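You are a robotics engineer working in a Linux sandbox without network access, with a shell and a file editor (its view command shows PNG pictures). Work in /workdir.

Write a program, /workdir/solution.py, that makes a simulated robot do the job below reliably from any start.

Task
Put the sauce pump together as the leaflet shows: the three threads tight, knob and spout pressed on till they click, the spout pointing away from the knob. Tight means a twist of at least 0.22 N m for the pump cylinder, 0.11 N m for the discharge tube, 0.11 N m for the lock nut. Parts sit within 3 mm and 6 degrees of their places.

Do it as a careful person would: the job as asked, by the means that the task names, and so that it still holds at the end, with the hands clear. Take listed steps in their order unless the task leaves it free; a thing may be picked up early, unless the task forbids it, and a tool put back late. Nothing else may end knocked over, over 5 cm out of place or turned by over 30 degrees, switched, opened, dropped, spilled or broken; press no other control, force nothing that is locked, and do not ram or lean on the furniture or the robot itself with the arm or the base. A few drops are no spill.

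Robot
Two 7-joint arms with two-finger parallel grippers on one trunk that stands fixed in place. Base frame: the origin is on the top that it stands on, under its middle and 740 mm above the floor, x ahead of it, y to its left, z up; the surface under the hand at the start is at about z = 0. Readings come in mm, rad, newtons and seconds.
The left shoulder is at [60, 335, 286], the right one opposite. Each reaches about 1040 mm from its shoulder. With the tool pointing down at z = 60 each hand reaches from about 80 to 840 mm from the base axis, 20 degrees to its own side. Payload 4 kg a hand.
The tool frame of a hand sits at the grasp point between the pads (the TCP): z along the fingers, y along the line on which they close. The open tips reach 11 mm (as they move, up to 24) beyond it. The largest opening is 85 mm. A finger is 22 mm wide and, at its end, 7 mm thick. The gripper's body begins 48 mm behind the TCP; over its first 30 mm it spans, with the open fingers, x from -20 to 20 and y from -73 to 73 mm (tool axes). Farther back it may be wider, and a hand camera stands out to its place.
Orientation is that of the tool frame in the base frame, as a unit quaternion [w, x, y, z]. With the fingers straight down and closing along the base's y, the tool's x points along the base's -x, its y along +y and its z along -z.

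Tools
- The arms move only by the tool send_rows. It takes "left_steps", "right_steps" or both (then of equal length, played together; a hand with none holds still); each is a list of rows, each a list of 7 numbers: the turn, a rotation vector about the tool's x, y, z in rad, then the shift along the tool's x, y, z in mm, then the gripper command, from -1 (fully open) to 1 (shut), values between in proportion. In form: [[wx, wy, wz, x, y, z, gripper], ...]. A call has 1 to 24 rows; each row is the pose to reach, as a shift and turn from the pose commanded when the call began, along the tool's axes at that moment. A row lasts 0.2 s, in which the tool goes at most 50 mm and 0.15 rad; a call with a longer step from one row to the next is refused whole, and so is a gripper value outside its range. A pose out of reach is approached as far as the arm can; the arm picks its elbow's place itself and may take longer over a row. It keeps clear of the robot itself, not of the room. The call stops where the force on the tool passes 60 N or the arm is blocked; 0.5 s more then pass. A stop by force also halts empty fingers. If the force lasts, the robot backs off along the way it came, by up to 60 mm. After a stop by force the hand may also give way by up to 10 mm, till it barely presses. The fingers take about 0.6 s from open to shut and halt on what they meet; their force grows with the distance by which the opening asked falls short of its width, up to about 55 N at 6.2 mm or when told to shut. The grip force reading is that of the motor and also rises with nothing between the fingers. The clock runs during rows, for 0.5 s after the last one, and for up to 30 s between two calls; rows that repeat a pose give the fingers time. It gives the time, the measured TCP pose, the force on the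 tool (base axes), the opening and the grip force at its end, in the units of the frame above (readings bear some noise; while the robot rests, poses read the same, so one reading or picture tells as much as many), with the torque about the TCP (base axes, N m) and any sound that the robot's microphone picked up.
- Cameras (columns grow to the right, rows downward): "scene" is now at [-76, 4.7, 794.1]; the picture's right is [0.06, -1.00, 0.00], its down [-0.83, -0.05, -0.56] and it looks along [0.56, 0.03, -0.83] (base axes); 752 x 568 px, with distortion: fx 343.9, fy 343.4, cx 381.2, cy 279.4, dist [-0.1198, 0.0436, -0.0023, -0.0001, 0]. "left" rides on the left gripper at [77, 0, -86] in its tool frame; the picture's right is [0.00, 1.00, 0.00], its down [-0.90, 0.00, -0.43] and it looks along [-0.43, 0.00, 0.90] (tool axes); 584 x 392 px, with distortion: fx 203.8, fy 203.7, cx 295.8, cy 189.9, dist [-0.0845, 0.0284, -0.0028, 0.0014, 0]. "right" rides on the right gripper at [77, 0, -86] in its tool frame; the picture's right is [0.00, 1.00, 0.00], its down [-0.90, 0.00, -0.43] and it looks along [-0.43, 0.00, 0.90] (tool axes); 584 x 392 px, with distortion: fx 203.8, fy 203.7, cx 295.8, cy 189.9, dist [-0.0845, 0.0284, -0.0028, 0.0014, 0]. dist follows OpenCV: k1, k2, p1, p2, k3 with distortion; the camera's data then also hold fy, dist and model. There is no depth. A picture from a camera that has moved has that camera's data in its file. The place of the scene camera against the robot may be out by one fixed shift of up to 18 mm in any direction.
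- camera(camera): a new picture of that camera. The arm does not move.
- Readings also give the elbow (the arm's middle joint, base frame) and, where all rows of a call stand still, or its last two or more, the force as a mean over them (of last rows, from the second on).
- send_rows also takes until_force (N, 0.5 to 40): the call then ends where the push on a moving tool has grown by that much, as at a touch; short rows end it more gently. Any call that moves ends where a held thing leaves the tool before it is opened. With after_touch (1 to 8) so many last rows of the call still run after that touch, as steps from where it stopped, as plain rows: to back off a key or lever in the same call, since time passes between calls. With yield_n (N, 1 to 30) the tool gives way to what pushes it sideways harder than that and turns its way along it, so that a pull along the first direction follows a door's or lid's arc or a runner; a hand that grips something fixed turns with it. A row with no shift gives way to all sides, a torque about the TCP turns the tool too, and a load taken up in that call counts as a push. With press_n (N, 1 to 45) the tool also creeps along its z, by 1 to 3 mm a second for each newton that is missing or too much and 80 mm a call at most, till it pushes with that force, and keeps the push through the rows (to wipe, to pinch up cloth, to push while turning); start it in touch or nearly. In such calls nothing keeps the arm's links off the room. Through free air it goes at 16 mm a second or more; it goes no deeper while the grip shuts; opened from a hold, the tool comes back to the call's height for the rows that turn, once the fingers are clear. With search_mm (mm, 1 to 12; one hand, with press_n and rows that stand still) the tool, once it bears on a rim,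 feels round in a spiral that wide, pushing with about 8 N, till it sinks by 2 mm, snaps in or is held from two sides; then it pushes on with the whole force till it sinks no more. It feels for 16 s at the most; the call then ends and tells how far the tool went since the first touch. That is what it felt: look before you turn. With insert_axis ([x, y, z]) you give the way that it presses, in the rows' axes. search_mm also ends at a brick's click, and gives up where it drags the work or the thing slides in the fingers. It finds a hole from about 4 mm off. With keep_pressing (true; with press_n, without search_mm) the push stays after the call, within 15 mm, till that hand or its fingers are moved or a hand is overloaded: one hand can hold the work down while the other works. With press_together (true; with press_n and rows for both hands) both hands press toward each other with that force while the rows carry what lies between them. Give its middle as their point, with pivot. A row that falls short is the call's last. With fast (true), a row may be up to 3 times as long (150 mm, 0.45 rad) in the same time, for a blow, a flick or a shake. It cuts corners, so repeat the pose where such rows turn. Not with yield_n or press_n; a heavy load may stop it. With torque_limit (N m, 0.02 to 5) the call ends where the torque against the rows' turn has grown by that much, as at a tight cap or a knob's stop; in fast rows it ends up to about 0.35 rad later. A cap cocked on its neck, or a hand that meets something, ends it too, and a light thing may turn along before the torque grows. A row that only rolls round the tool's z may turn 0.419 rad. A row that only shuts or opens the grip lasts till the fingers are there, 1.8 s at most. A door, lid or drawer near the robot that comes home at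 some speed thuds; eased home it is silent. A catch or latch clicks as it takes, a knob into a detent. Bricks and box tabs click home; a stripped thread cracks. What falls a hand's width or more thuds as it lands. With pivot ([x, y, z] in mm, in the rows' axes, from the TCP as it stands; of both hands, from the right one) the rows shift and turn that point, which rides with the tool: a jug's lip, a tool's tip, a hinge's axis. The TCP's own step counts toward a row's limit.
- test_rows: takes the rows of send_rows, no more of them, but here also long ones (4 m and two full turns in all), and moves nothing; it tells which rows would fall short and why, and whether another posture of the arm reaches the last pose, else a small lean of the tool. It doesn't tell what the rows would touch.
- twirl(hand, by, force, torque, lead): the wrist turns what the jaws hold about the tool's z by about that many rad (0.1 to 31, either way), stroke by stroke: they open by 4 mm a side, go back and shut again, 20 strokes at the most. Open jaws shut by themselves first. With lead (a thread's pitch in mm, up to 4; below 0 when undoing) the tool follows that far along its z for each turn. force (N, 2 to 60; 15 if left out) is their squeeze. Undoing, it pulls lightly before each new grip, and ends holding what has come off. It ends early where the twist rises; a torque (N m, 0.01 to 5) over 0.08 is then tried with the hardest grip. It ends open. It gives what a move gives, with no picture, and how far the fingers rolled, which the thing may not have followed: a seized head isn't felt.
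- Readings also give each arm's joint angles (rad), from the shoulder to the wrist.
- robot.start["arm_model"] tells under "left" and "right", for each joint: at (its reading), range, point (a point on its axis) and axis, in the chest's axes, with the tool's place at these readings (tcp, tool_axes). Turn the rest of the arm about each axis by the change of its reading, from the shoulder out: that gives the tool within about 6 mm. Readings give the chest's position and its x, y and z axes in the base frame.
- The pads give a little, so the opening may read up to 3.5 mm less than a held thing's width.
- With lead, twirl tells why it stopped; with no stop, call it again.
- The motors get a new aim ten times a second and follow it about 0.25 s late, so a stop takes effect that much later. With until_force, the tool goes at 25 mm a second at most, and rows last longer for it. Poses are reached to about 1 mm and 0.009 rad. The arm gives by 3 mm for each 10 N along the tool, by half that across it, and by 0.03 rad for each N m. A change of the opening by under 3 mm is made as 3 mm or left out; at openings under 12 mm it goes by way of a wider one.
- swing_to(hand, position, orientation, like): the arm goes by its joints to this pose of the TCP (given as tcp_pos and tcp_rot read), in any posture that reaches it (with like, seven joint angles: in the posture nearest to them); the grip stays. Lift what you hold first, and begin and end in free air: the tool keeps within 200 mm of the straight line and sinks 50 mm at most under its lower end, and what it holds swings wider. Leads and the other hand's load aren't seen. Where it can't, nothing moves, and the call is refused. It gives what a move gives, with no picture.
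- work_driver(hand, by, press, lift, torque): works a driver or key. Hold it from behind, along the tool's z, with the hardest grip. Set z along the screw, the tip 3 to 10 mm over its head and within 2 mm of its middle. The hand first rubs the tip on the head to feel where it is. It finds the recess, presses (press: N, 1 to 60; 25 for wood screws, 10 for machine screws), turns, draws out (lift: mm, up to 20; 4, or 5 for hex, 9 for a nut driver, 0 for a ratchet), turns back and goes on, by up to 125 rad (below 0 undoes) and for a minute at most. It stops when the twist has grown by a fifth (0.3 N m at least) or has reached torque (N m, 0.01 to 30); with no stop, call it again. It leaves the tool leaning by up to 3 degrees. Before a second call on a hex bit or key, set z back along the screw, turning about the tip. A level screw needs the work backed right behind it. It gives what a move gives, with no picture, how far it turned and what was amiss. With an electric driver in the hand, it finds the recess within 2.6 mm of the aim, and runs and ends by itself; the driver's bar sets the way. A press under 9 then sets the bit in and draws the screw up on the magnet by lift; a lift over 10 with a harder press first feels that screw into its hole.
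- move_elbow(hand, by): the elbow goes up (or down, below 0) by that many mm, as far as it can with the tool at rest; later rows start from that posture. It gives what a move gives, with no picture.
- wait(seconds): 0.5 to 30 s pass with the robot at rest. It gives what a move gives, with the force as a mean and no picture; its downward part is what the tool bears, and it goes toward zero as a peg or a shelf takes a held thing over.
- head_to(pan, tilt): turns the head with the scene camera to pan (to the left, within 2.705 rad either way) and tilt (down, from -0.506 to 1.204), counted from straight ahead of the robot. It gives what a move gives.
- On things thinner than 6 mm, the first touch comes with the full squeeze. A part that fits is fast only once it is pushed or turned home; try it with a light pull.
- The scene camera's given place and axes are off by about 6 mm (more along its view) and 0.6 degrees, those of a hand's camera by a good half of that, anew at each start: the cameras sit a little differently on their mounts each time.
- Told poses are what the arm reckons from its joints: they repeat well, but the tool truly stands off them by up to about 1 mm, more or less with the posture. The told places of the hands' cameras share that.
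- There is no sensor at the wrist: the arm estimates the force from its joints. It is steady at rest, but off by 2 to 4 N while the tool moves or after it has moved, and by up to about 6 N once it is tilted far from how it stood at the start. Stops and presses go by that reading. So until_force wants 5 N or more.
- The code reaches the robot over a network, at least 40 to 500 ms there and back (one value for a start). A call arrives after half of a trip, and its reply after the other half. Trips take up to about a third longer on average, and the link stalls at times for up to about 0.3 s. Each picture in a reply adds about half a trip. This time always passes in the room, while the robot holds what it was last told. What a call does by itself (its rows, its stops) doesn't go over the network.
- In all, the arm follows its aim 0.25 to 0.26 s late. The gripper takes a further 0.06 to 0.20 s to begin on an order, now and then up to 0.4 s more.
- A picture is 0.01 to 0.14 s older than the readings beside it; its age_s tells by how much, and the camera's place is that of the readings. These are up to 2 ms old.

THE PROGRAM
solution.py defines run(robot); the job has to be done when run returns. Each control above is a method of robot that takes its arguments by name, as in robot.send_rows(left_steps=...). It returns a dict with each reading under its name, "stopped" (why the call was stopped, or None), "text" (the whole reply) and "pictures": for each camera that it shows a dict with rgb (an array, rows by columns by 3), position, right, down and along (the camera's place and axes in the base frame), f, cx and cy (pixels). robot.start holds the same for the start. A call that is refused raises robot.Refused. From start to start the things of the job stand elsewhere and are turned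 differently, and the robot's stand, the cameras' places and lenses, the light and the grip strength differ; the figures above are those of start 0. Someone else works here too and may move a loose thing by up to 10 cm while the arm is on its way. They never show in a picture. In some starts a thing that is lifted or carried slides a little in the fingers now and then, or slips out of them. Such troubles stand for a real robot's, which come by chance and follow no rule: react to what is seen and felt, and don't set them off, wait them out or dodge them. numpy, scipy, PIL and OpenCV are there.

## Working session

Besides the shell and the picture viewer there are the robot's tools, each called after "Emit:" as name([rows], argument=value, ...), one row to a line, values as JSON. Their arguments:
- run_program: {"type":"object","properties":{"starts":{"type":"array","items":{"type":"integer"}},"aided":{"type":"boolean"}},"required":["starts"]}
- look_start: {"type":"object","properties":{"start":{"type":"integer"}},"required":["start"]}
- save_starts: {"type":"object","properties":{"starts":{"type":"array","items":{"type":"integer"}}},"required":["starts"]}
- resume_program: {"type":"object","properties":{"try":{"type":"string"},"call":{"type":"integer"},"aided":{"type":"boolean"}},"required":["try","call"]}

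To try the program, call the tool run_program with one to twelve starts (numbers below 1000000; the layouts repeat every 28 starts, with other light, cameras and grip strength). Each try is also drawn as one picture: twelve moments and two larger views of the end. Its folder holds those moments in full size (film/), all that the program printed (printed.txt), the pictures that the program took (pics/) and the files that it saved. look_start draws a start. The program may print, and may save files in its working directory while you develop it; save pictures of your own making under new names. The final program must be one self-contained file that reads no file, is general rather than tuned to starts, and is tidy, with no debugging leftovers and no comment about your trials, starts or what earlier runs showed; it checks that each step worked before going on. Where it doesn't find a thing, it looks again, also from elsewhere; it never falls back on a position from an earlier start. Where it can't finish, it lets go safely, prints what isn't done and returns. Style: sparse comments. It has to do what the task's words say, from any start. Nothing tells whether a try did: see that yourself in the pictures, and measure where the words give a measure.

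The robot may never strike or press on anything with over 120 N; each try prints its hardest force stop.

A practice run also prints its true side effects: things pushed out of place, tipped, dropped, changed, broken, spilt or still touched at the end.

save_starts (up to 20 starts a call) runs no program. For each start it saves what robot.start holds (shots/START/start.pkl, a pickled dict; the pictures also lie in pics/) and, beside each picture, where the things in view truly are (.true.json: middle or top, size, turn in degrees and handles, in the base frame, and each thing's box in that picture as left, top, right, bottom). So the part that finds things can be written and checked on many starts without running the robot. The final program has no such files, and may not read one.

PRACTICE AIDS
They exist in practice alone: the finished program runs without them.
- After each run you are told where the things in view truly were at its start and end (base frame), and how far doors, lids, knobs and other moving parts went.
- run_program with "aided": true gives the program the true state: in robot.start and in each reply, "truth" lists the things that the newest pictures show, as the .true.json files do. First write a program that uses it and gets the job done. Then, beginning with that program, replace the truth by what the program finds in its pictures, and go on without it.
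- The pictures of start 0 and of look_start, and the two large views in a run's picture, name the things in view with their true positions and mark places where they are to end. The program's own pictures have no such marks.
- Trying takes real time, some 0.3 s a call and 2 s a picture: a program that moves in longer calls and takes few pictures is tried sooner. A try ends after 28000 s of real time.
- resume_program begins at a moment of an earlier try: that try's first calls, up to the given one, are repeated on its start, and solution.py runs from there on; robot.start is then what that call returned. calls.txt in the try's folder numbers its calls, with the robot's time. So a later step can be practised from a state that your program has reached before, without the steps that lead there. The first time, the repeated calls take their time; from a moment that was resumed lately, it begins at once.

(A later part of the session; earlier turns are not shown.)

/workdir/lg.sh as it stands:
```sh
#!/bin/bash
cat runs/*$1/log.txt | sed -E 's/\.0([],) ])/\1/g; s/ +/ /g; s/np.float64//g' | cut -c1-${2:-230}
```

```bash
cd /workdir && for s in 12 19 21 22 23; do echo "== $s"; ./lg.sh 048_start$s 260 | grep -E "push|inspect (spout|knob|guide|lock|bridge)|held spout" ; done; cat src/g_parts.py
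```

```text
== 12
[833s c530] inspect bridge plate like 1.04 d [ 1. -0.9 0.3] rot [-0.3 0.1 0.4] [87, 88]
[1137s c748] inspect lock nut like 0.66 d [-0.1 0.1 4.2] rot [ 0.4 -0.4 0. ] [97, 98]
[1250s c846] inspect guide bush like 0.91 d [-0.5 -0.8 5.7] rot [-0.3 -0.4 0. ] [111, 112]
[1731s c1132] push 250.1:2 249.5:4 249.3:7 249.1:10 247.9:12 lowest 244.7 w 37.2 CLICK [('ump knob', [-26.6, -2.1, 223.7], 74, 1, [208, 240]), ('mp spout', [-20.4, 80.6, 20.7], 9, 100, [5, 36]), ('ump body', [-1.9, -5.6, 24.7], 132, 0, [12, 38])]
[1741s c1138] inspect knob like 0.91 d [-0.6 0.1 1.8] rot [-0.1 0.1 -0. ] [167, 168]
[1784s c1153] held spout 0.54 d [-0.34 -0.31 -0.01] [ 0. -0.4 1.2] end [25.39 41.66 13.28] th 171
[1821s c1171] held spout 0.65 d [0.38 0.3 0.52] [ 0.8 0.9 -1.1] end [ 7.07 -0.25 26.49] th 175
[1843s c1190] push 173.4:1 171.9:2 171.1:4 169.9:5 169.5:8 169.4:11 169.3:14 168.5:16 lowest 162.5 w 22.1 CLICK [('ump knob', [-26.6, -5, 223.7], 74, 0, [209, 240]), ('mp spout', [63.2, -9.8, 170.7], 130, 0, [145, 196]), ('ump body', [-1.9, -5.6, 24.7], 132, 0
[1852s c1196] inspect spout like 0.97 d [0.8 0. 0.4] rot [ 0.7 -0.4 -2. ] [179, 180]
== 19
[857s c468] inspect bridge plate like 1.17 d [ 0.1 -1.3 0.4] rot [ 0.7 -0.6 -0.4] [77, 78]
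[1203s c682] inspect lock nut like 0.90 d [0.6 0.6 1.5] rot [ 0.9 0.2 -0. ] [87, 88]
[1882s c969] inspect guide bush like 0.92 d [-0.5 0.5 0.1] rot [ 0.3 -0.1 -0. ] [99, 100]
[2134s c1119] push 246.7:2 246.7:5 246.6:9 246.5:12 246.3:13 245.5:16 lowest 242.5 w 37.1 CLICK [('ump knob', [-30, -1.5, 223.8], 96, 0, [208, 240]), ('mp spout', [177.1, 75.7, 17.8], 43, 91, [7, 30]), ('ump body', [-5.3, -2.2, 24.8], 131, 0, [12, 38])]
[2145s c1125] inspect knob like 0.94 d [-0.6 0.1 0.3] rot [ 0. 0.1 -0. ] [149, 150]
[2191s c1144] held spout 0.70 d [-0.52 0.03 -0.66] [ 0.5 -0. -0.4] end [-1.35 0.02 27.52] th 155
[2243s c1189] held spout 0.68 d [ 0.07 -0.01 -0.3 ] [ 0.5 -0.5 0.2] end [-2.04 -0.18 27.8 ] th 159
[2304s c1242] push 170.8:5 169.0:5 166.8:4 165.7:6 165.5:10 165.4:14 165.3:16 165.2:20 165.1:23 164.1:26 lowest 159.5 w 22 CLICK [('ump knob', [-30, -1.5, 223.8], 96, 0, [209, 240]), ('mp spout', [59.8, -7.8, 170.8], 131, 0, [145, 196]), ('ump body', [-6, -2.9
[2315s c1248] inspect spout like 1.03 d [1. 0.4 1. ] rot [-0.7 -0.4 -0.2] [163, 164]
== 21
[766s c477] inspect bridge plate like 0.95 d [-0.1 -2.3 -0. ] rot [-0.1 -0.7 0.6] [76, 77]
[1098s c725] inspect lock nut like 0.62 d [ 0.5 -0.3 0.8] rot [-0.3 -0.3 -0. ] [86, 87]
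[1302s c920] inspect guide bush like 0.75 d [-0.5 0.9 0.5] rot [-0.1 -0.4 -0. ] [104, 105]
[1987s c1359] push 244.7:-0 244.6:5 244.4:8 244.4:10 244.3:13 244.2:16 244.1:19 243.9:22 242.7:23 240.6:24 lowest 240.3 w 37.2 CLICK [('ump knob', [-25, -1.1, 224.5], -35, 0, [209, 240]), ('mp spout', [3.3, -177.9, 18.5], -60, 90, [7, 29]), ('ump body', [-1.7,
[1996s c1365] inspect knob like 0.76 d [0.1 1.2 0.5] rot [-0.2 0.2 -0. ] [163, 164]
[2031s c1383] held spout 0.37 d [-1.49 -0.36 1.24] [-0.1 4.2 0.2] end [ 6.68 -0.29 24.93] th 169
[2054s c1404] push 171.0:-1 169.6:-1 167.7:1 167.3:4 166.9:9 166.8:13 166.7:16 166.6:18 166.5:22 165.3:25 lowest 159.5 w 21.9 CLICK [('ump knob', [-25.7, -1.8, 224.5], -35, 0, [209, 240]), ('mp spout', [63.4, -3.2, 171.5], 135, 0, [145, 196]), ('ump body', [-1
[2064s c1410] inspect spout like 0.83 d [0. 0.4 0.9] rot [-0.8 0.2 1.7] [173, 174]
== 22
[824s c459] inspect bridge plate like 1.21 d [-0.6 -0.5 0.6] rot [ 0.1 -0.5 0.1] [79, 80]
[1168s c679] inspect lock nut like 1.01 d [0.2 0.4 0.5] rot [0.7 0. 0. ] [89, 90]
[1223s c714] inspect guide bush like 1.11 d [0.1 0.1 0.3] rot [ 0.4 -0.1 0. ] [99, 100]
[1506s c890] push 246.3:1 246.2:5 246.2:8 246.1:11 246.1:15 246.1:16 246.0:21 246.0:22 245.9:26 245.8:29 lowest 242.3 w 38 no click [('ump knob', [-25.7, -4.7, 224.8], -48, 0, [210, 241]), ('mp spout', [291.2, 91, 12.8], -55, 105, [-9, 35]), ('ump body', [-1, 
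[1516s c896] inspect knob like 1.06 d [-0.2 0.1 2. ] rot [ 0.2 -0.3 0. ] [152, 153]
[1540s c916] push 264.4:9 264.3:12 264.3:16 264.5:16 264.3:21 264.2:22 264.2:26 264.2:29 264.3:32 263.3:34 lowest 260 w 0 CLICK [('ump knob', [-25, -4, 223.8], -48, 0, [208, 240]), ('mp spout', [291.2, 91, 12.8], -55, 105, [-9, 35]), ('ump body', [-1, -5.4, 24
[1551s c923] inspect knob like 1.09 d [-0. -0.2 1.1] rot [ 0.3 -0.2 0. ] [156, 157]
[1636s c950] held spout 0.65 d [-0.13 -0.1 0.01] [-0.1 0.3 0.1] end [ 9.84 -0.05 18.48] th 160
[1680s c971] held spout 0.58 d [-0.44 -0.43 -0.22] [-0.2 -0.3 0.2] end [ 7.2 -0.32 27.2 ] th 165
[1714s c1000] push 175.0:3 173.7:4 171.9:4 170.4:6 169.4:8 169.3:11 169.3:15 169.2:19 169.1:22 168.2:24 lowest 163.4 w 22.1 CLICK [('ump knob', [-25.7, -4.7, 223.8], -48, 0, [209, 240]), ('mp spout', [64.8, -9.1, 169.8], 132, 0, [145, 196]), ('ump body', [-1, 
[1725s c1006] inspect spout like 0.90 d [0.3 0.7 2.2] rot [ 0. 0.1 -0.6] [169, 170]
== 23
[910s c451] inspect bridge plate like 1.02 d [-0.1 -1.3 -0.3] rot [-0. -0.8 -2. ] [77, 78]
[1348s c701] inspect lock nut like 0.86 d [0.4 0.5 0.6] rot [ 0.4 -0.5 -0. ] [87, 88]
[1498s c802] inspect guide bush like 0.89 d [-0.6 0.1 0.2] rot [ 0.6 -0.2 -0. ] [97, 98]
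[1825s c976] push 247.5:4 247.3:7 247.2:10 247.2:13 247.1:16 247.1:19 247.0:21 246.7:23 246.6:25 246.5:28 lowest 242.9 w 38 no click [('ump knob', [-24.1, -6.9, 224.9], 87, 0, [210, 241]), ('mp spout', [229.7, 3.7, 20.9], -122, 102, [5, 38]), ('ump body', [-0.
[1838s c982] inspect knob like 1.02 d [-0.2 -0.5 1.2] rot [0.6 0.4 0. ] [150, 151]
[1865s c999] push 264.5:10 264.5:13 264.4:15 264.4:17 264.3:20 264.3:22 264.0:25 263.8:28 263.1:29 lowest 259.9 w 0 CLICK [('ump knob', [-25.5, -5.5, 223.9], 87, 0, [208, 240]), ('mp spout', [229.7, 3.7, 20.9], -122, 102, [5, 38]), ('ump body', [-0.8, -6.2, 24
[1877s c1006] inspect knob like 1.01 d [-0.4 -0.7 -0.3] rot [0.6 0.5 0. ] [154, 155]
[2049s c1064] held spout 0.58 d [-0.35 0.6 -0.02] [0. 0.9 0.3] end [-26.53 -41.11 13.27] th 162
[2110s c1090] held spout 0.61 d [-0.24 -0.19 -0.33] [-0.1 0.2 0.1] end [-2.44 -0.16 26.73] th 169
[2176s c1138] push 170.4:2 168.4:2 166.0:2 165.5:2 165.3:7 165.2:10 165.1:16 165.0:18 164.8:22 164.6:25 163.6:27 lowest 159.1 w 22 CLICK [('ump knob', [-19.9, 17.1, 223.9], 76, 0, [209, 240]), ('mp spout', [66.4, -6.9, 170.9], 119, 0, [145, 196]), ('ump body',
[2188s c1144] inspect spout like 0.95 d [0.7 0.6 2.1] rot [-0.4 -0.3 1.5] [173, 174]
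BOARD_TOP, BODY_TOP = 12.0, 26.0
BOARD_MIDDLE, BOARD_HALF = np.array([0.0, -45.0]), np.array([290.0, 140.0])
BIG_PORT, SMALL_PORT = -24.0, 38.0
SPINS = np.arange(16) * np.pi / 8
PEGS = [(250, -50, 3, 21), (125, -50, 5.2, 21), (210, 30, 5.2, 27), (150, 35, 9.2, 23), (-200, -120, 3, 21),
        (-195, -50, 4.6, 25), (0, -105, 6.5, 15), (-60, -105, 7.5, 15), (-240, 35, 20, 22), (-130, -105, 16, 25),
        (60, -105, 4, 25), (-258.3, -120, 4, 25), (-258.3, -55, 4, 25), (165, -135, 18, 20), (245, -135, 18, 20)]


def ring(bore, radius, height):
    return lathe((bore, 0), (radius, 0), (radius, height), (bore, height))


BOARD = block((*BOARD_MIDDLE, BOARD_TOP / 2), (*BOARD_HALF, BOARD_TOP / 2), 12)
BODY = (block((0, 0, 18.8), (56.1, 27.1, 6.8))
        + lathe((15.3, BODY_TOP), (15.3, 38), (9.5, 38)).moved(pose((BIG_PORT, 0, 0)))
        + lathe((10.3, BODY_TOP), (10.3, 38), (8, 38)).moved(pose((SMALL_PORT, 0, 0))))
LEAFLET = (block((0, 0, 148.5), (210, 1.5, 148.5), 15).moved(pose((0, -95, 1), rot(-0.47 * EX)))
           + block((0, 0, 1), (210, 96, 1), 15))


def grasp(centre, width, depth, pitch=0.0, side=1, azimuth=0.0):
    """The tool in a part's frame: leaning by pitch from the part's top, the tips `depth` past the centre."""
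    z = -np.cos(pitch) * UP - np.sin(pitch) * heading(azimuth)
    y = side * heading(azimuth + np.pi / 2)
    return pose(centre + z * (depth - finger_reach(width)), np.column_stack([np.cross(y, z), y, z]))


class Part:
    """A part of the pump. Its frame stands on the middle of its lower end, as it is mounted.

    grips: height, radius and tip depths of each place that the fingers can take; the first one serves to mount it.
    tilts: the angles of its axis at which it can rest. leans: those of the hand when it is mounted.
    usual: how well it matches a picture of itself. marked: which of its solids bear the colour.
    """

    def __init__(self, name, shape, colour, grips, tilts=(0,), leans=(0,), home=None, squeeze=7.0, layer="tones",
                 usual=0.6, marked=slice(None)):
        self.name, self.shape, self.colour, self.grips = name, shape, colour, grips
        self.tilts, self.leans, self.home = np.radians(tilts), np.radians(leans), home and pose(home)
        self.squeeze, self.layer, self.usual, self.marked = squeeze, layer, usual, marked
        self.round, self.spins, self.T, self.seat = bool(grips), SPINS, None, None
        self.skin = skin(shape.solids)
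        self.middle = (self.skin.min(axis=0) + self.skin.max(axis=0)) / 2
        self.size = np.linalg.norm(self.skin - self.middle, axis=1).max()
        self.height = self.skin[:, 2].max()

    @cached_property
    def core(self):
        """Points just under its coloured surface."""
        sizes = [(s.T, s.half + s.margin) for s in self.shape.solids[self.marked]]
        return thinned(skin([Solid(T, np.maximum(half - 3, 0.45 * half)) for T, half in sizes]), 24)

    @property
    def centre(self):
        return apply(self.T, self.middle)

    def solids(self, T=None):
        return [s.moved(self.T if T is None else T) for s in self.shape.solids]

    def grasps(self, mounting):
        """Each way to hold it: the tool's pose in its frame, the width held and a cost."""
        pitches = self.leans if mounting else np.radians(np.arange(0, 181, 15))
        return [(grasp(z * UP, 2 * radius, depth, pitch, side) @ pose(aside * EX), 2 * radius,
                 0.5 * k + 0.4 * j + 2.0 * pitch * mounting + 0.25 * abs(aside))
                for k, (z, radius, depths) in enumerate(self.grips[:1] if mounting else self.grips)
                for j, depth in enumerate(depths) for pitch in pitches for side in (1, -1)
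                for aside in ((0, 6, -6) if self.size < 25 and (pitch or not mounting or len(self.tilts) == 1) else (0,))]

    def rests(self):
        return [rot(EY * tilt) for tilt in self.tilts]

    def layings(self):
        """Ways to put it down, the best first: rests and headings. A squat part rights itself from a lean."""
        if not self.round:
            return [(self.rests()[:2], SPINS[::2])]
        lean = 0.6 * np.arctan2(self.skin[self.skin[:, 2] < 1, 0].max(), self.middle[2])
        lying = [rest for rest in self.rests() if abs(rest[2, 2]) < 0.4]
        return ([(self.rests()[:1], [0.0])] + [([rot(EY * min(lean, 0.7))], SPINS[::2])] * int(lean > 0.45)
                + [([rest], SPINS[::2]) for rest in lying[:1]])

    def same_poses(self, T):
        """The pose, and the one end over end if the part is the same both ways."""
        plain = self.round and len(self.shape.solids) == 1 and self.home is None and abs(T[2, 2]) < 0.9
        return [T, T @ pose(UP * self.height, rot(EX * np.pi))][:1 + (plain and not isinstance(self, Ball))]


class Ball(Part):
    def __init__(self, name, radius, colour):
        super().__init__(name, ball(radius), colour, [(radius, radius, (4.0, 2.0))], leans=(0, 20, 40), squeeze=3.0)
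        self.shape.solids = [Solid(pose(UP * radius), (0, 0), radius)]
        self.middle, self.size, self.height = UP * radius, radius, 2 * radius
        self.skin = self.middle + radius * np.vstack([np.eye(3), -np.eye(3)])


class Seal(Part):
    """A soft ring: it buckles in any but the lightest grip, and holds best by its flats."""

    def __init__(self):
        super().__init__("seal", ring(16.8, 22.5, 5), "red", [(2.5, 22.5, (5.5, 1.3))], home=(-130, -105, 20), squeeze=1.9)
        self.home, self.spins = self.home @ roll(np.radians(15)), np.radians(np.arange(0, 360, 30))


class Plate(Part):
    def __init__(self):
        shape = block((0, 0, 2.5), (60, 28, 2.5))
        for u, radius in ((BIG_PORT, 10.3), (SMALL_PORT, 7.1)):
            shape += hole((u, 0, 5), radius)
        super().__init__("bridge plate", shape, "black", [], home=(205, -135, 21))

    def grasps(self, mounting):
        return [(grasp(np.array([u, 0, 2.5]), 56, depth, pitch, side), 56.0, 0.1 * abs(u - 20) + 0.2 * (7 - depth) + 2 * abs(pitch))
                for u in (20, 30) for depth in (7, 1.5) for pitch in (0, 0.3, -0.3) for side in (1, -1)]


class Spout(Part):
    def __init__(self):
        shape = lathe((6.4, 0), (10.8, 0), (10.8, 15.3), (10.8, 20.2), (6.3, 24.3)) + pipe(
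            [(0, 0, 24.3), (0, 0, 34.5), (2.3, 0, 39.8), (7.5, 0, 42), (45, 0, 42.6), (51.6, 0, 39.7), (62, 0, 24.8)], 5.9)
        super().__init__("spout", shape, "red", [])

    def grasps(self, mounting):
        ways = [(grasp(10 * UP, 21.6, depth, pitch, side, azimuth) @ pose(aside * EX), 21.6,
                 1.5 * abs(pitch - 0.8) + 0.1 * (9 - depth) + 0.15 * abs(aside))
                for depth in (9, 6, 4) for pitch in np.radians((30, 40, 50, 60, 70, 80, 90))
                for azimuth in (np.pi / 2, -np.pi / 2) for side in (1, -1) for aside in (0, 5, -5)]
        if mounting:
            return ways
        return ways + [(pose((x, 0, 42.3), rot(EY * np.pi / 2)) @ grasp(np.zeros(3), 11.8, depth, pitch, side, azimuth + lean),
                        11.8, 0.5 + 0.03 * abs(x - 26) + 0.2 * (6 - depth) + abs(lean))
                       for x in (26, 18, 36) for depth in (6, 3, 1) for pitch in np.radians((65, 78, 90, 102, 115))
                       for side in (1, -1) for azimuth in (np.pi / 2, -np.pi / 2) for lean in (0, 0.25, -0.25)]

    def rests(self):
        return [rot(EX * np.radians(tilt)) for tilt in (102, -102, 80, -80)]


def thinned(items, count):
    return items[np.random.default_rng(0).permutation(len(items))[:count]]


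def skin(solids):
    """Points spread over the outside of the solids."""
    points = []
    for s in solids:
        spans = [np.linspace(-h, h, 2 + int(h / 6)) for h in s.half]
        if len(spans) == 2:
            angles = np.linspace(0, 2 * np.pi, 4 * (2 + int(s.half[0] / 10)), endpoint=False)
            local = [s.half[0] * heading(a) + z * UP for a in angles for z in spans[1]]
        else:
            local = lattice(*spans, 0)[:, :3]
        points.append(apply(s.T, local))
    return np.vstack(points)


def kit():
    """The parts in the leaflet's order."""
    cylinder = lathe((16.5, 0), (19.6, 0), (19.6, 2.4), (20.7, 2.4), (20.7, 15.4), (20.3, 15.4), (20.3, 84.6), (16.5, 84.6))
    tube = lathe((11.3, 0), (14.6, 0), (14.6, 17.5), (7.5, 24), (7.5, 74.5), (11.7, 74.5), (11.7, 90.5), (5.7, 90.5),
                 (5.7, 135), (3.7, 135))
    plunger = lathe((0, 0), (16.1, 0), (16.1, 14.5), (3.9, 14.5), (3.9, 167.3), (3.0, 168.5), (0, 168.5))
    bush = lathe((4.2, 0), (9.2, 0), (9.2, 5.2), (14, 5.2), (14, 15), (4.2, 15))
    knob = lathe((4.5, 0), (10.5, 0), (10.5, 12), (18.9, 15.2), (18.9, 24.3), (13.1, 31.2), (0, 31.2))
    collars = [Part(f"{which} collar", ring(4.4, 11.3, 10), "blue", [(5, 11.3, (4, 2))], (0, 90), (0, 15, 30),
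                    home=(-258.3, v, 17), squeeze=4.0) for which, v in (("first", -55), ("second", -120))]
    return [
        Part("body", BODY, "steel", [], usual=0.5, marked=slice(1)),
        Ball("white ball", 8.0, "white"),
        Ball("blue ball", 6.5, "blue"),
        Seal(),
        Part("cylinder", cylinder, "steel", [(68, 20.3, (10, 14)), (50, 20.3, (12, 8))], (0, 90, 180)),
        Part("discharge tube", tube, "steel", [(82.5, 11.7, (7.5, 5)), (60, 7.5, (8, 5)), (112, 5.7, (7, 4))], (0, 92.3, 84),
             usual=0.42),
        Part("plunger", plunger, "white", [(150, 3.9, (10,)), (60, 3.9, (7, 4)), (90, 3.9, (6, 3))], (0, 94.5),
             usual=0.4, marked=slice(1)),
        Plate(),
        Part("lock nut", ring(6.9, 13.6, 12), "brass", [(6, 13.6, (3.5, 2))], (0, 45, 90)),
        Part("guide bush", bush, "white", [(10.1, 14, (4, 2, 1))], (0, 45, 90, 135, 180), (25, 32), squeeze=4.0),
        *collars,
        Part("spring", ring(7, 9, 50), "wire", [(36, 9, (7, 4)), (25, 9, (7, 4)), (14, 9, (7, 4))], (0, 90), squeeze=3.0,
             layer="grain", usual=0.38),
        Part("washer", ring(4.6, 11.9, 5), "red", [(2.5, 11.9, (5, 1.3))], leans=(0, 15, 30), home=(60, -105, 21), squeeze=4.0),
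        Part("knob", knob, "black", [(20, 18.9, (6, 4, 9)), (6, 10.5, (4,))], (0, 55, 70, 90, 180), usual=0.65),
        Spout()]
```

```bash
cd /workdir && ./lg.sh 048_start23 300 | tail -32; ls runs/048_start23 | head -30; cat runs/048_start23/printed.txt | tail -20
```

```text
[1918s c1017] PRINT spout: the spout slipped from the fingers
[1935s c1027] > swing_to {'hand': 'right'} 
[1942s c1029] search 1.8s 3 views; missing []
[1942s c1029] plan spout 16.0s right to [164. -6.3 26.8] t102 w 11.8 pitch 102 tool tilt 15 -> 0 from [ -37.7 -110.3 22. ] t 86.7
[1969s c1034] examine spout 0.1s True [ -36.9 -110.4 22. ] t 87.5 like 0.95 th [158, 159]
[1978s c1038] taken spout width 12.0/11.8 now 12 grip 30.2
[1978s c1039] > send_rows {} stopped in row 5 (right hand): the held thing left the tool; 
[1980s c1039] PRINT spout: the spout slipped from the fingers
[2004s c1050] search 1.5s 3 views; missing []
[2004s c1050] plan spout 15.9s left to [-129. 17.4 26.8] t102 w 11.8 pitch 102 tool tilt 12 -> 0 from [ 10.7 -95.6 22.7] t 89.8
[2031s c1055] examine spout 0.1s True [ 10.6 -95.4 22.5] t 91.4 like 0.97 th [160, 161]
[2041s c1061] taken spout width 12.0/11.8 now 12 grip 30.2
[2049s c1064] held spout 0.58 d [-0.35 0.6 -0.02] [0. 0.9 0.3] end [-26.53 -41.11 13.27] th 162
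[2057s c1068] plan spout 0.3s left final w 21.6 pitch 50 tool tilt 52 -> 50 from [-132. 54. 21.7] t 102.0
[2065s c1073] examine spout 0.1s True [-132.7 55. 21.3] t 102.1 like 0.82 th [163, 164]
[2076s c1079] taken spout width 22.0/21.6 now 22 grip 47.4
[2097s c1085] pump 2.1s sup 0.43 moved 18.6 [ 0.8 12.1] -16.3 [165, 166]
[2110s c1090] pump 2.1s sup 0.40 moved 0.6 [ 0.5 11.5] -15.5 [167, 168]
[2110s c1090] held spout 0.61 d [-0.24 -0.19 -0.33] [-0.1 0.2 0.1] end [-2.44 -0.16 26.73] th 169
[2110s c1090] mouth off (tool) [ 0.17 -0.91 0.21] [170]
[2119s c1094] probe spout sunk 0.1/6 end [ 39. -0. 161.] F [-1. -1. 2.] ERR -0.9 2.4 tilt 0 z [161, 212] tgtilt 0
[2129s c1102] probe spout sunk 0.2/6 end [ 37.9 1.2 161. ] F [-0. -1. 2.] ERR 0.5 2.7 tilt 0 z [161, 212] tgtilt 0
[2138s c1110] probe spout sunk 0.1/6 end [ 38.4 -1.2 161. ] F [-0. -1. 3.] ERR -1.7 2.9 tilt 0 z [161, 212] tgtilt 0
[2146s c1116] probe spout sunk -0.1/6 end [ 37.3 0.1 161.1] F [-0. 0. 2.] ERR -1.2 3.7 tilt 0 z [161, 212] tgtilt 0
[2157s c1125] probe spout sunk 7.3/6 end [ 40.2 0.5 153.7] F [-2. 1. 2.] ERR -0.5 1 tilt 0 z [154, 205] tgtilt 0
[2173s c1136] > send_rows {} heard: snap
[2176s c1138] push 170.4:2 168.4:2 166.0:2 165.5:2 165.3:7 165.2:10 165.1:16 165.0:18 164.8:22 164.6:25 163.6:27 lowest 159.1 w 22 CLICK [('ump knob', [-19.9, 17.1, 223.9], 76, 0, [209, 240]), ('mp spout', [66.4, -6.9, 170.9], 119, 0, [145, 196]), ('ump body', [3.5, 10.8, 24.9], 119, 0, [12, 38])]
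[2188s c1144] pump 1.8s sup 0.44 moved 0.5 [ 0.9 11.2] -17.1 [171, 172]
[2188s c1144] inspect spout like 0.95 d [0.7 0.6 2.1] rot [-0.4 -0.3 1.5] [173, 174]
[2188s c1145] [('plunger', [-19.9, 17.1, 133.9], -140, 0, [50, 218]), ('ge plate', [2.8, 11.5, 118.9], 117, 0, [116, 121]), ('mp spout', [66.4, -6.9, 170.9], 119, 0, [145, 196]), ('ump body', [2.8, 11.5, 24.9], 119, 0, [12, 38])]
[2188s c1145] === checkpoint spout
[2188s c1145] PRINT DONE
calls.txt
ck_1007.pkl
ck_104.pkl
ck_1145.pkl
ck_135.pkl
ck_252.pkl
ck_369.pkl
ck_417.pkl
ck_452.pkl
ck_46.pkl
ck_702.pkl
ck_76.pkl
ck_803.pkl
ck_832.pkl
ck_861.pkl
ck_909.pkl
ck_940.pkl
film
film.png
log.txt
pics
printed.txt
solution.py
th
vw
spout: the spout slipped from the fingers
spout: the spout slipped from the fingers
DONE
```

```bash
cd /workdir && for s in 12 15 19 22; do echo "== $s"; ./lg.sh 048_start$s 330 | grep -E "stroke|tighten|fast" | sed -E "s/\[([0-9]+)s c[0-9]+\]/\1/; s/, \[[0-9]+, [0-9]+\]\)/)/g" ; done | cut -c1-260
```

```text
== 12
293 stroke 3 z 116 F [-2. -1. 9.] M 0.00 w 39.6 
297 fast True
312 stroke 13 z 115.2 F [-7. -6. 12.] M 0.10 w 39.6 
331 stroke 13 z 113 F [-5. -4. 16.] M 0.00 w 39.6 
349 stroke 13 z 111.7 F [-6. -4. 14.] M 0.05 w 39.6 
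364 stroke 13 z 111.9 F [-4. -1. 14.] M 0.03 w 39.6 
380 stroke 13 z 110.3 F [-2. -2. 12.] M 0.01 w 39.6 
396 stroke 10 z 109.1 F [-4. -1. 15.] M -0.06 w 39.6 
408 tighten True need 0.25 0.14 0.15 -0.07 -0.03 0.09 -0.02 0.01 -0.08 -0.01 0.01 0.06 0.07 0.05 0.39 0.35 0.56 [('ge plate', [204.8, -134, 23.7], 135, 0), ('cylinder', [-25.9, -1.4, 72.7], -107, 0), ('ump body', [-1.2, -2.1, 24.7], 135, 0)]
560 stroke 9 z 130.3 F [-3. -3. 12.] M 0.03 w 23.6 
565 fast True
572 stroke 15 z 129 F [-6. -2. 14.] M 0.10 w 23.6 
589 stroke 13 z 128.7 F [-7. -2. 11.] M 0.12 w 23.6 
603 stroke 13 z 127.1 F [-5. -2. 13.] M 0.05 w 24 
618 stroke 13 z 126.7 F [-6. -2. 13.] M 0.10 w 24 
633 stroke 13 z 125.4 F [-1. 1. 14.] M 0.19 w 24 
644 stroke 3 z 125.4 F [-5. -0. 13.] M 0.08 w 24 
657 tighten True need 0.21 0.27 0.24 0.18 0.33 0.27 0.25 0.34 0.25 0.33 0.22 0.24 0.26 0.11 0.27 0.33 0.45 0.4 [('ge plate', [204.1, -134.7, 23.7], 135, 0), ('rge tube', [35.6, -4.9, 93.7], 8, 0), ('ump body', [-1.9, -4.2, 24.7], 133, 0)]
870 stroke 5 z 154.7 F [-2. -1. 13.] M 0.13 w 26.8 
874 fast True
886 stroke 9 z 154.7 F [-3. -6. 14.] M 0.10 w 27.6 
898 stroke 9 z 155 F [-4. -4. 15.] M 0.11 w 27.6 
911 stroke 9 z 153.7 F [-2. -3. 14.] M 0.06 w 26.8 
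923 stroke 8 z 152 F [-4. -2. 15.] M 0.03 w 26.8 
937 stroke 9 z 152.8 F [-1. -2. 15.] M 0.10 w 26.8 
948 stroke 9 z 152.1 F [-2. -4. 13.] M 0.14 w 27.6 
961 stroke 9 z 151.2 F [-3. -2. 13.] M 0.04 w 27.6 
972 stroke 8 z 150.8 F [-4. -2. 16.] M 0.16 w 26.8 
988 stroke 9 z 151 F [-2. -2. 13.] M -0.04 w 26.4 
1000 stroke 9 z 149.8 F [-1. -2. 14.] M 0.04 w 27.6 
1011 stroke 9 z 148.9 F [-1. -2. 14.] M 0.16 w 28.1 
1023 stroke 8 z 148.5 F [-1. -0. 12.] M 0.01 w 26.8 
1038 stroke 9 z 148.6 F [-2. -0. 14.] M 0.02 w 26.4 
1050 stroke 9 z 147.5 F [-2. 1. 12.] M 0.09 w 26.4 
1062 stroke 9 z 147.7 F [-4. -0. 14.] M 0.10 w 28.1 
1074 stroke 8 z 146.7 F [-0. -3. 14.] M 0.07 w 27.6 
1088 stroke 9 z 146.7 F [-2. -1. 12.] M 0.13 w 26.8 
1100 stroke 7 z 146.4 F [-2. 1. 14.] M 0.21 w 28.1 
1126 tighten True need 0.20 0.07 0.12 0.03 -0.03 0.08 0.06 0.12 0.11 0.1 0.01 0.1 0.2 0.06 0.03 0.2 0.18 0.31 0.29 0.6 [('ge plate', [-1.2, -4.9, 118.7], 132, 0), ('lock nut', [36.3, -7, 126.7], -60, 0), ('ump body', [-1.9, -5.6, 24.7], 132, 0)]
== 15
375 stroke 7 z 117.7 F [-4. -1. 11.] M 0.06 w 40.7 
379 fast True
395 stroke 13 z 116.8 F [-2. -3. 12.] M 0.02 w 40.7 
410 stroke 13 z 115.9 F [-4. -2. 14.] M -0.11 w 40.3 
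427 stroke 13 z 115 F [-3. -3. 14.] M 0.15 w 40 
444 stroke 13 z 113.9 F [-2. -4. 11.] M 0.06 w 39.6 
459 stroke 13 z 113.3 F [-4. -2. 14.] M 0.09 w 39.6 
473 stroke 7 z 112.3 F [-2. -1. 14.] M 0.04 w 40 
495 tighten True need 0.28 -0.02 0.09 0.15 0.07 0.07 0.07 0.17 0.03 0.05 -0.11 0.09 0.07 0.05 0.14 0.05 0.27 0.52 0.21 0.39 0.44 0.36 0.43 0.18 0.14 0.14 0.69 0.72 [('ge plate', [205.9, -135.9, 24], 135, 0), ('cylinder', [-24.4, -2.5, 73], -114, 0), ('ump body
582 stroke 9 z 130.1 F [-4. -0. 12.] M 0.06 w 23.7 
587 fast True
590 stroke 8 z 129.3 F [-6. -1. 11.] M 0.06 w 23.7 
605 stroke 13 z 129.5 F [-5. -3. 14.] M -0.04 w 23.7 
620 stroke 13 z 127.9 F [-5. -3. 14.] M 0.05 w 23.7 
635 stroke 13 z 127.2 F [-4. -2. 14.] M 0.11 w 24.1 
651 stroke 13 z 126.5 F [-4. -3. 13.] M 0.01 w 24.1 
665 stroke 9 z 125.7 F [-4. -1. 15.] M 0.10 w 24.1 
672 tighten True need 0.17 0.09 0.21 0.13 0.12 0.2 0.16 0.26 0.38 0.37 [('ge plate', [205.9, -135.9, 24], 135, 0), ('rge tube', [35.7, -16.1, 94], -89, 0), ('ump body', [-1.1, -8.9, 25], 123, 0)]
831 stroke 5 z 156.1 F [-5. -2. 11.] M 0.06 w 26.6 
835 fast True
849 stroke 10 z 156.2 F [-4. -6. 14.] M -0.04 w 27.8 
863 stroke 9 z 155.7 F [-3. -5. 14.] M 0.05 w 28.1 
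877 stroke 9 z 155.3 F [-4. -4. 15.] M -0.03 w 26.6 
889 stroke 9 z 154.8 F [-1. -2. 12.] M 0.00 w 27.8 
902 stroke 8 z 153.9 F [-1. -1. 14.] M 0.08 w 28.1 
916 stroke 9 z 154.1 F [-4. -0. 16.] M 0.14 w 28.1 
928 stroke 8 z 153.3 F [-4. -1. 15.] M 0.04 w 27.8 
940 stroke 8 z 152.1 F [-3. -2. 14.] M -0.03 w 26.6 
953 stroke 9 z 152.7 F [-3. -2. 15.] M 0.06 w 26.6 
964 stroke 8 z 152.1 F [-2. -1. 13.] M -0.06 w 26.3 
976 stroke 7 z 151.6 F [-2. -2. 13.] M 0.03 w 26.6 
989 stroke 9 z 151.4 F [-2. -0. 12.] M 0.13 w 27.4 
1002 stroke 8 z 150.5 F [ 0. -1. 13.] M 0.09 w 26.6 
1016 stroke 7 z 150.4 F [-3. -2. 13.] M 0.06 w 27.4 
1030 stroke 9 z 149.8 F [-3. -1. 13.] M -0.03 w 28.1 
1043 stroke 8 z 149.6 F [-2. -1. 13.] M 0.04 w 27.8 
1055 stroke 8 z 149 F [-2. -1. 16.] M 0.13 w 26.6 
1067 stroke 7 z 148.3 F [-2. -0. 14.] M 0.00 w 27.4 
1078 stroke 7 z 148.2 F [-4. -1. 14.] M 0.08 w 27.8 
1092 tighten True need 0.15 0.04 0.03 0.2 0.32 0.43 [('ge plate', [-1.1, -10.4, 119], 122, 0), ('lock nut', [36.4, -18.2, 127], 36, 0), ('ump body', [-1.1, -8.9, 25], 123, 0)]
== 19
331 stroke 9 z 116.6 F [-4. 1. 14.] M -0.04 w 40.9 
336 fast True
343 stroke 10 z 115.2 F [-3. 2. 12.] M -0.03 w 40.9 
363 stroke 13 z 114.2 F [-6. 4. 13.] M 0.14 w 40.3 
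381 stroke 13 z 113.3 F [-3. 2. 11.] M 0.02 w 39.7 
398 stroke 13 z 111.6 F [-5. 2. 12.] M -0.05 w 39.7 
417 stroke 13 z 111.6 F [-4. 3. 14.] M -0.05 w 39.7 
432 stroke 8 z 111.4 F [-2. 1. 15.] M -0.01 w 39.7 
442 tighten True need 0.21 0.05 -0.01 -0.03 0.19 -0.07 -0.06 0 0.1 0.28 0.53 0.56 [('ge plate', [206.2, -134.3, 23.8], 135, 0), ('cylinder', [-26.5, 0.6, 72.8], 45, 0), ('ump body', [-3.1, -0.1, 24.8], 134, 0)]
547 stroke 8 z 129.8 F [-4. 3. 12.] M 0.16 w 23.5 
552 fast True
572 stroke 14 z 129.2 F [-9. 4. 14.] M -0.12 w 23.5 
589 stroke 13 z 128.3 F [-3. 2. 13.] M 0.01 w 23.5 
606 stroke 13 z 127 F [-4. 2. 14.] M -0.04 w 24.1 
624 stroke 13 z 125.3 F [-3. 2. 12.] M 0.02 w 24.1 
641 stroke 13 z 124.9 F [-4. -1. 14.] M 0.03 w 24.1 
655 stroke 5 z 124.9 F [-3. 1. 14.] M 0.03 w 23.5 
676 tighten True need 0.13 0.02 0.09 0.14 0.12 0.13 0.06 0.16 0.12 0.23 0.14 0.21 0.11 0.14 0.14 0.25 0.22 0.21 0.33 0.26 0.2 0.31 [('ge plate', [205.5, -135, 23.8], 135, 0), ('rge tube', [32.2, -2.9, 93.8], 166, 0), ('ump body', [-5.3, -0.8, 24.8], 132, 0)]
903 stroke 5 z 155.9 F [-3. -4. 12.] M -0.21 w 26.7 
908 fast True
923 stroke 9 z 156.4 F [-2. -6. 13.] M -0.16 w 28.1 
935 stroke 9 z 154.5 F [-0. -4. 13.] M -0.04 w 26.7 
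952 stroke 9 z 154.6 F [-2. -4. 14.] M -0.06 w 26.7 
967 stroke 9 z 154.1 F [-3. -5. 14.] M -0.09 w 27.5 
979 stroke 9 z 153.7 F [ 0. -1. 13.] M -0.08 w 28.1 
992 stroke 8 z 152.9 F [-0. -2. 13.] M -0.08 w 27.5 
1005 stroke 8 z 151.8 F [-1. -0. 14.] M -0.12 w 26.7 
1022 stroke 9 z 151.5 F [-1. -2. 13.] M -0.12 w 26.7 
1036 stroke 9 z 151.8 F [-1. -2. 13.] M -0.02 w 27.5 
1048 stroke 8 z 151 F [ 0. -1. 13.] M -0.09 w 28.1 
1060 stroke 8 z 151 F [ 0. 1. 14.] M -0.20 w 28.1 
1077 stroke 9 z 150.1 F [ 2. -3. 15.] M -0.10 w 27.5 
1091 stroke 9 z 150.6 F [ 1. -3. 13.] M -0.06 w 28.1 
1105 stroke 8 z 148.8 F [-1. 0. 12.] M -0.04 w 26.7 
1119 stroke 8 z 148.7 F [ 2. 0. 14.] M -0.08 w 26.4 
1136 stroke 9 z 147.9 F [ 0. -1. 14.] M -0.03 w 26.7 
1152 stroke 9 z 147.4 F [ 2. -1. 12.] M 0.01 w 27.5 
1165 stroke 8 z 147.4 F [ 1. -2. 14.] M -0.17 w 28.1 
1177 stroke 4 z 147.7 F [ 3. -3. 16.] M 0.01 w 28.1 
1188 tighten True need 0.03 -0.05 -0.11 -0.06 0.04 -0.03 -0.05 -0.12 -0.15 0.09 0.12 0.16 0.36 [('ge plate', [-6, -2.9, 118.8], 131, 0), ('lock nut', [32.9, -5, 126.8], -59, 0), ('ump body', [-5.3, -2.2, 24.8], 131, 0)]
== 22
400 stroke 5 z 116.5 F [-0. -3. 11.] M 0.04 w 39.7 
404 fast True
420 stroke 13 z 115.8 F [-3. -3. 13.] M 0.02 w 39.9 
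438 stroke 13 z 114.8 F [-2. -2. 14.] M 0.01 w 40.3 
458 stroke 13 z 114.5 F [-0. -2. 13.] M 0.02 w 40.7 
473 stroke 13 z 112.9 F [-2. -1. 13.] M 0.07 w 40.7 
489 stroke 13 z 112 F [-4. -2. 15.] M 0.04 w 40.7 
504 stroke 8 z 111.9 F [-3. 1. 13.] M 0.01 w 40.7 
512 tighten True need 0.24 0.06 -0.04 0 0 0.05 0.07 0.18 0.37 0.58 [('ge plate', [204.6, -136.6, 23.8], 135, 0), ('cylinder', [-24.3, -1.8, 72.8], 10, 0), ('ump body', [-0.3, -1.9, 24.8], 135, 0)]
606 stroke 9 z 130.6 F [-6. -2. 14.] M 0.10 w 23.5 
610 fast True
616 stroke 13 z 129.7 F [-1. 2. 14.] M 0.09 w 23.5 
634 stroke 13 z 129 F [-2. -5. 16.] M 0.13 w 23.5 
650 stroke 13 z 128.2 F [-5. -5. 13.] M -0.01 w 23.9 
665 stroke 13 z 126.8 F [-2. -1. 14.] M 0.09 w 23.9 
681 stroke 13 z 126.3 F [ 0. -2. 12.] M 0.06 w 23.9 
693 stroke 4 z 125.7 F [-1. -5. 17.] M 0.21 w 23.9 
701 tighten True need 0.20 0.26 0.26 0.29 0.29 0.13 0.2 0.18 0.4 0.51 [('ge plate', [204.6, -136.6, 23.8], 135, 0), ('rge tube', [37.2, -4.1, 93.8], -58, 0), ('ump body', [-1, -4, 24.8], 134, 0)]
868 stroke 5 z 156.4 F [-6. -2. 13.] M 0.14 w 27.9 
873 fast True
886 stroke 9 z 156.8 F [-2. -5. 13.] M 0.01 w 26.9 
902 stroke 9 z 155.6 F [-0. -1. 12.] M 0.01 w 27.9 
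916 stroke 9 z 155.4 F [-4. -4. 12.] M 0.15 w 26.9 
930 stroke 8 z 155.3 F [-1. -0. 14.] M 0.00 w 26.9 
946 stroke 9 z 154.6 F [-3. -3. 15.] M 0.03 w 26.9 
959 stroke 9 z 154.1 F [-0. -2. 13.] M 0.03 w 27.9 
972 stroke 9 z 153.2 F [-1. -2. 14.] M 0.03 w 26.9 
988 stroke 8 z 153.5 F [ 0. -1. 12.] M 0.01 w 26.9 
1004 stroke 9 z 153 F [-1. -0. 12.] M 0.01 w 26.9 
1017 stroke 9 z 151.6 F [ 0. 0. 14.] M 0.01 w 27.9 
1030 stroke 8 z 151.6 F [ 0. 1. 14.] M 0.03 w 27.9 
1046 stroke 9 z 151.7 F [ 1. 1. 13.] M 0.04 w 27.9 
1060 stroke 9 z 150.4 F [-2. 0. 13.] M 0.19 w 26.9 
1073 stroke 8 z 149.7 F [ 1. -0. 15.] M 0.13 w 26.9 
1089 stroke 9 z 149.7 F [ 0. 1. 14.] M 0.10 w 26.9 
1104 stroke 9 z 149.4 F [ 1. -1. 14.] M 0.01 w 27.5 
1118 stroke 8 z 148.8 F [-0. 2. 15.] M 0.16 w 27.9 
1131 stroke 8 z 148.4 F [-0. -1. 14.] M 0.05 w 27.9 
1153 tighten True need 0.14 0.09 0.12 0.08 0.19 0.07 0.03 -0.02 0.15 0.14 0.13 0.16 0.24 0.38 0.45 [('ge plate', [-1.7, -6.1, 118.8], 132, 0), ('lock nut', [37.2, -6.9, 126.8], 40, 0), ('ump body', [-1, -5.4, 24.8], 133, 0)]
```

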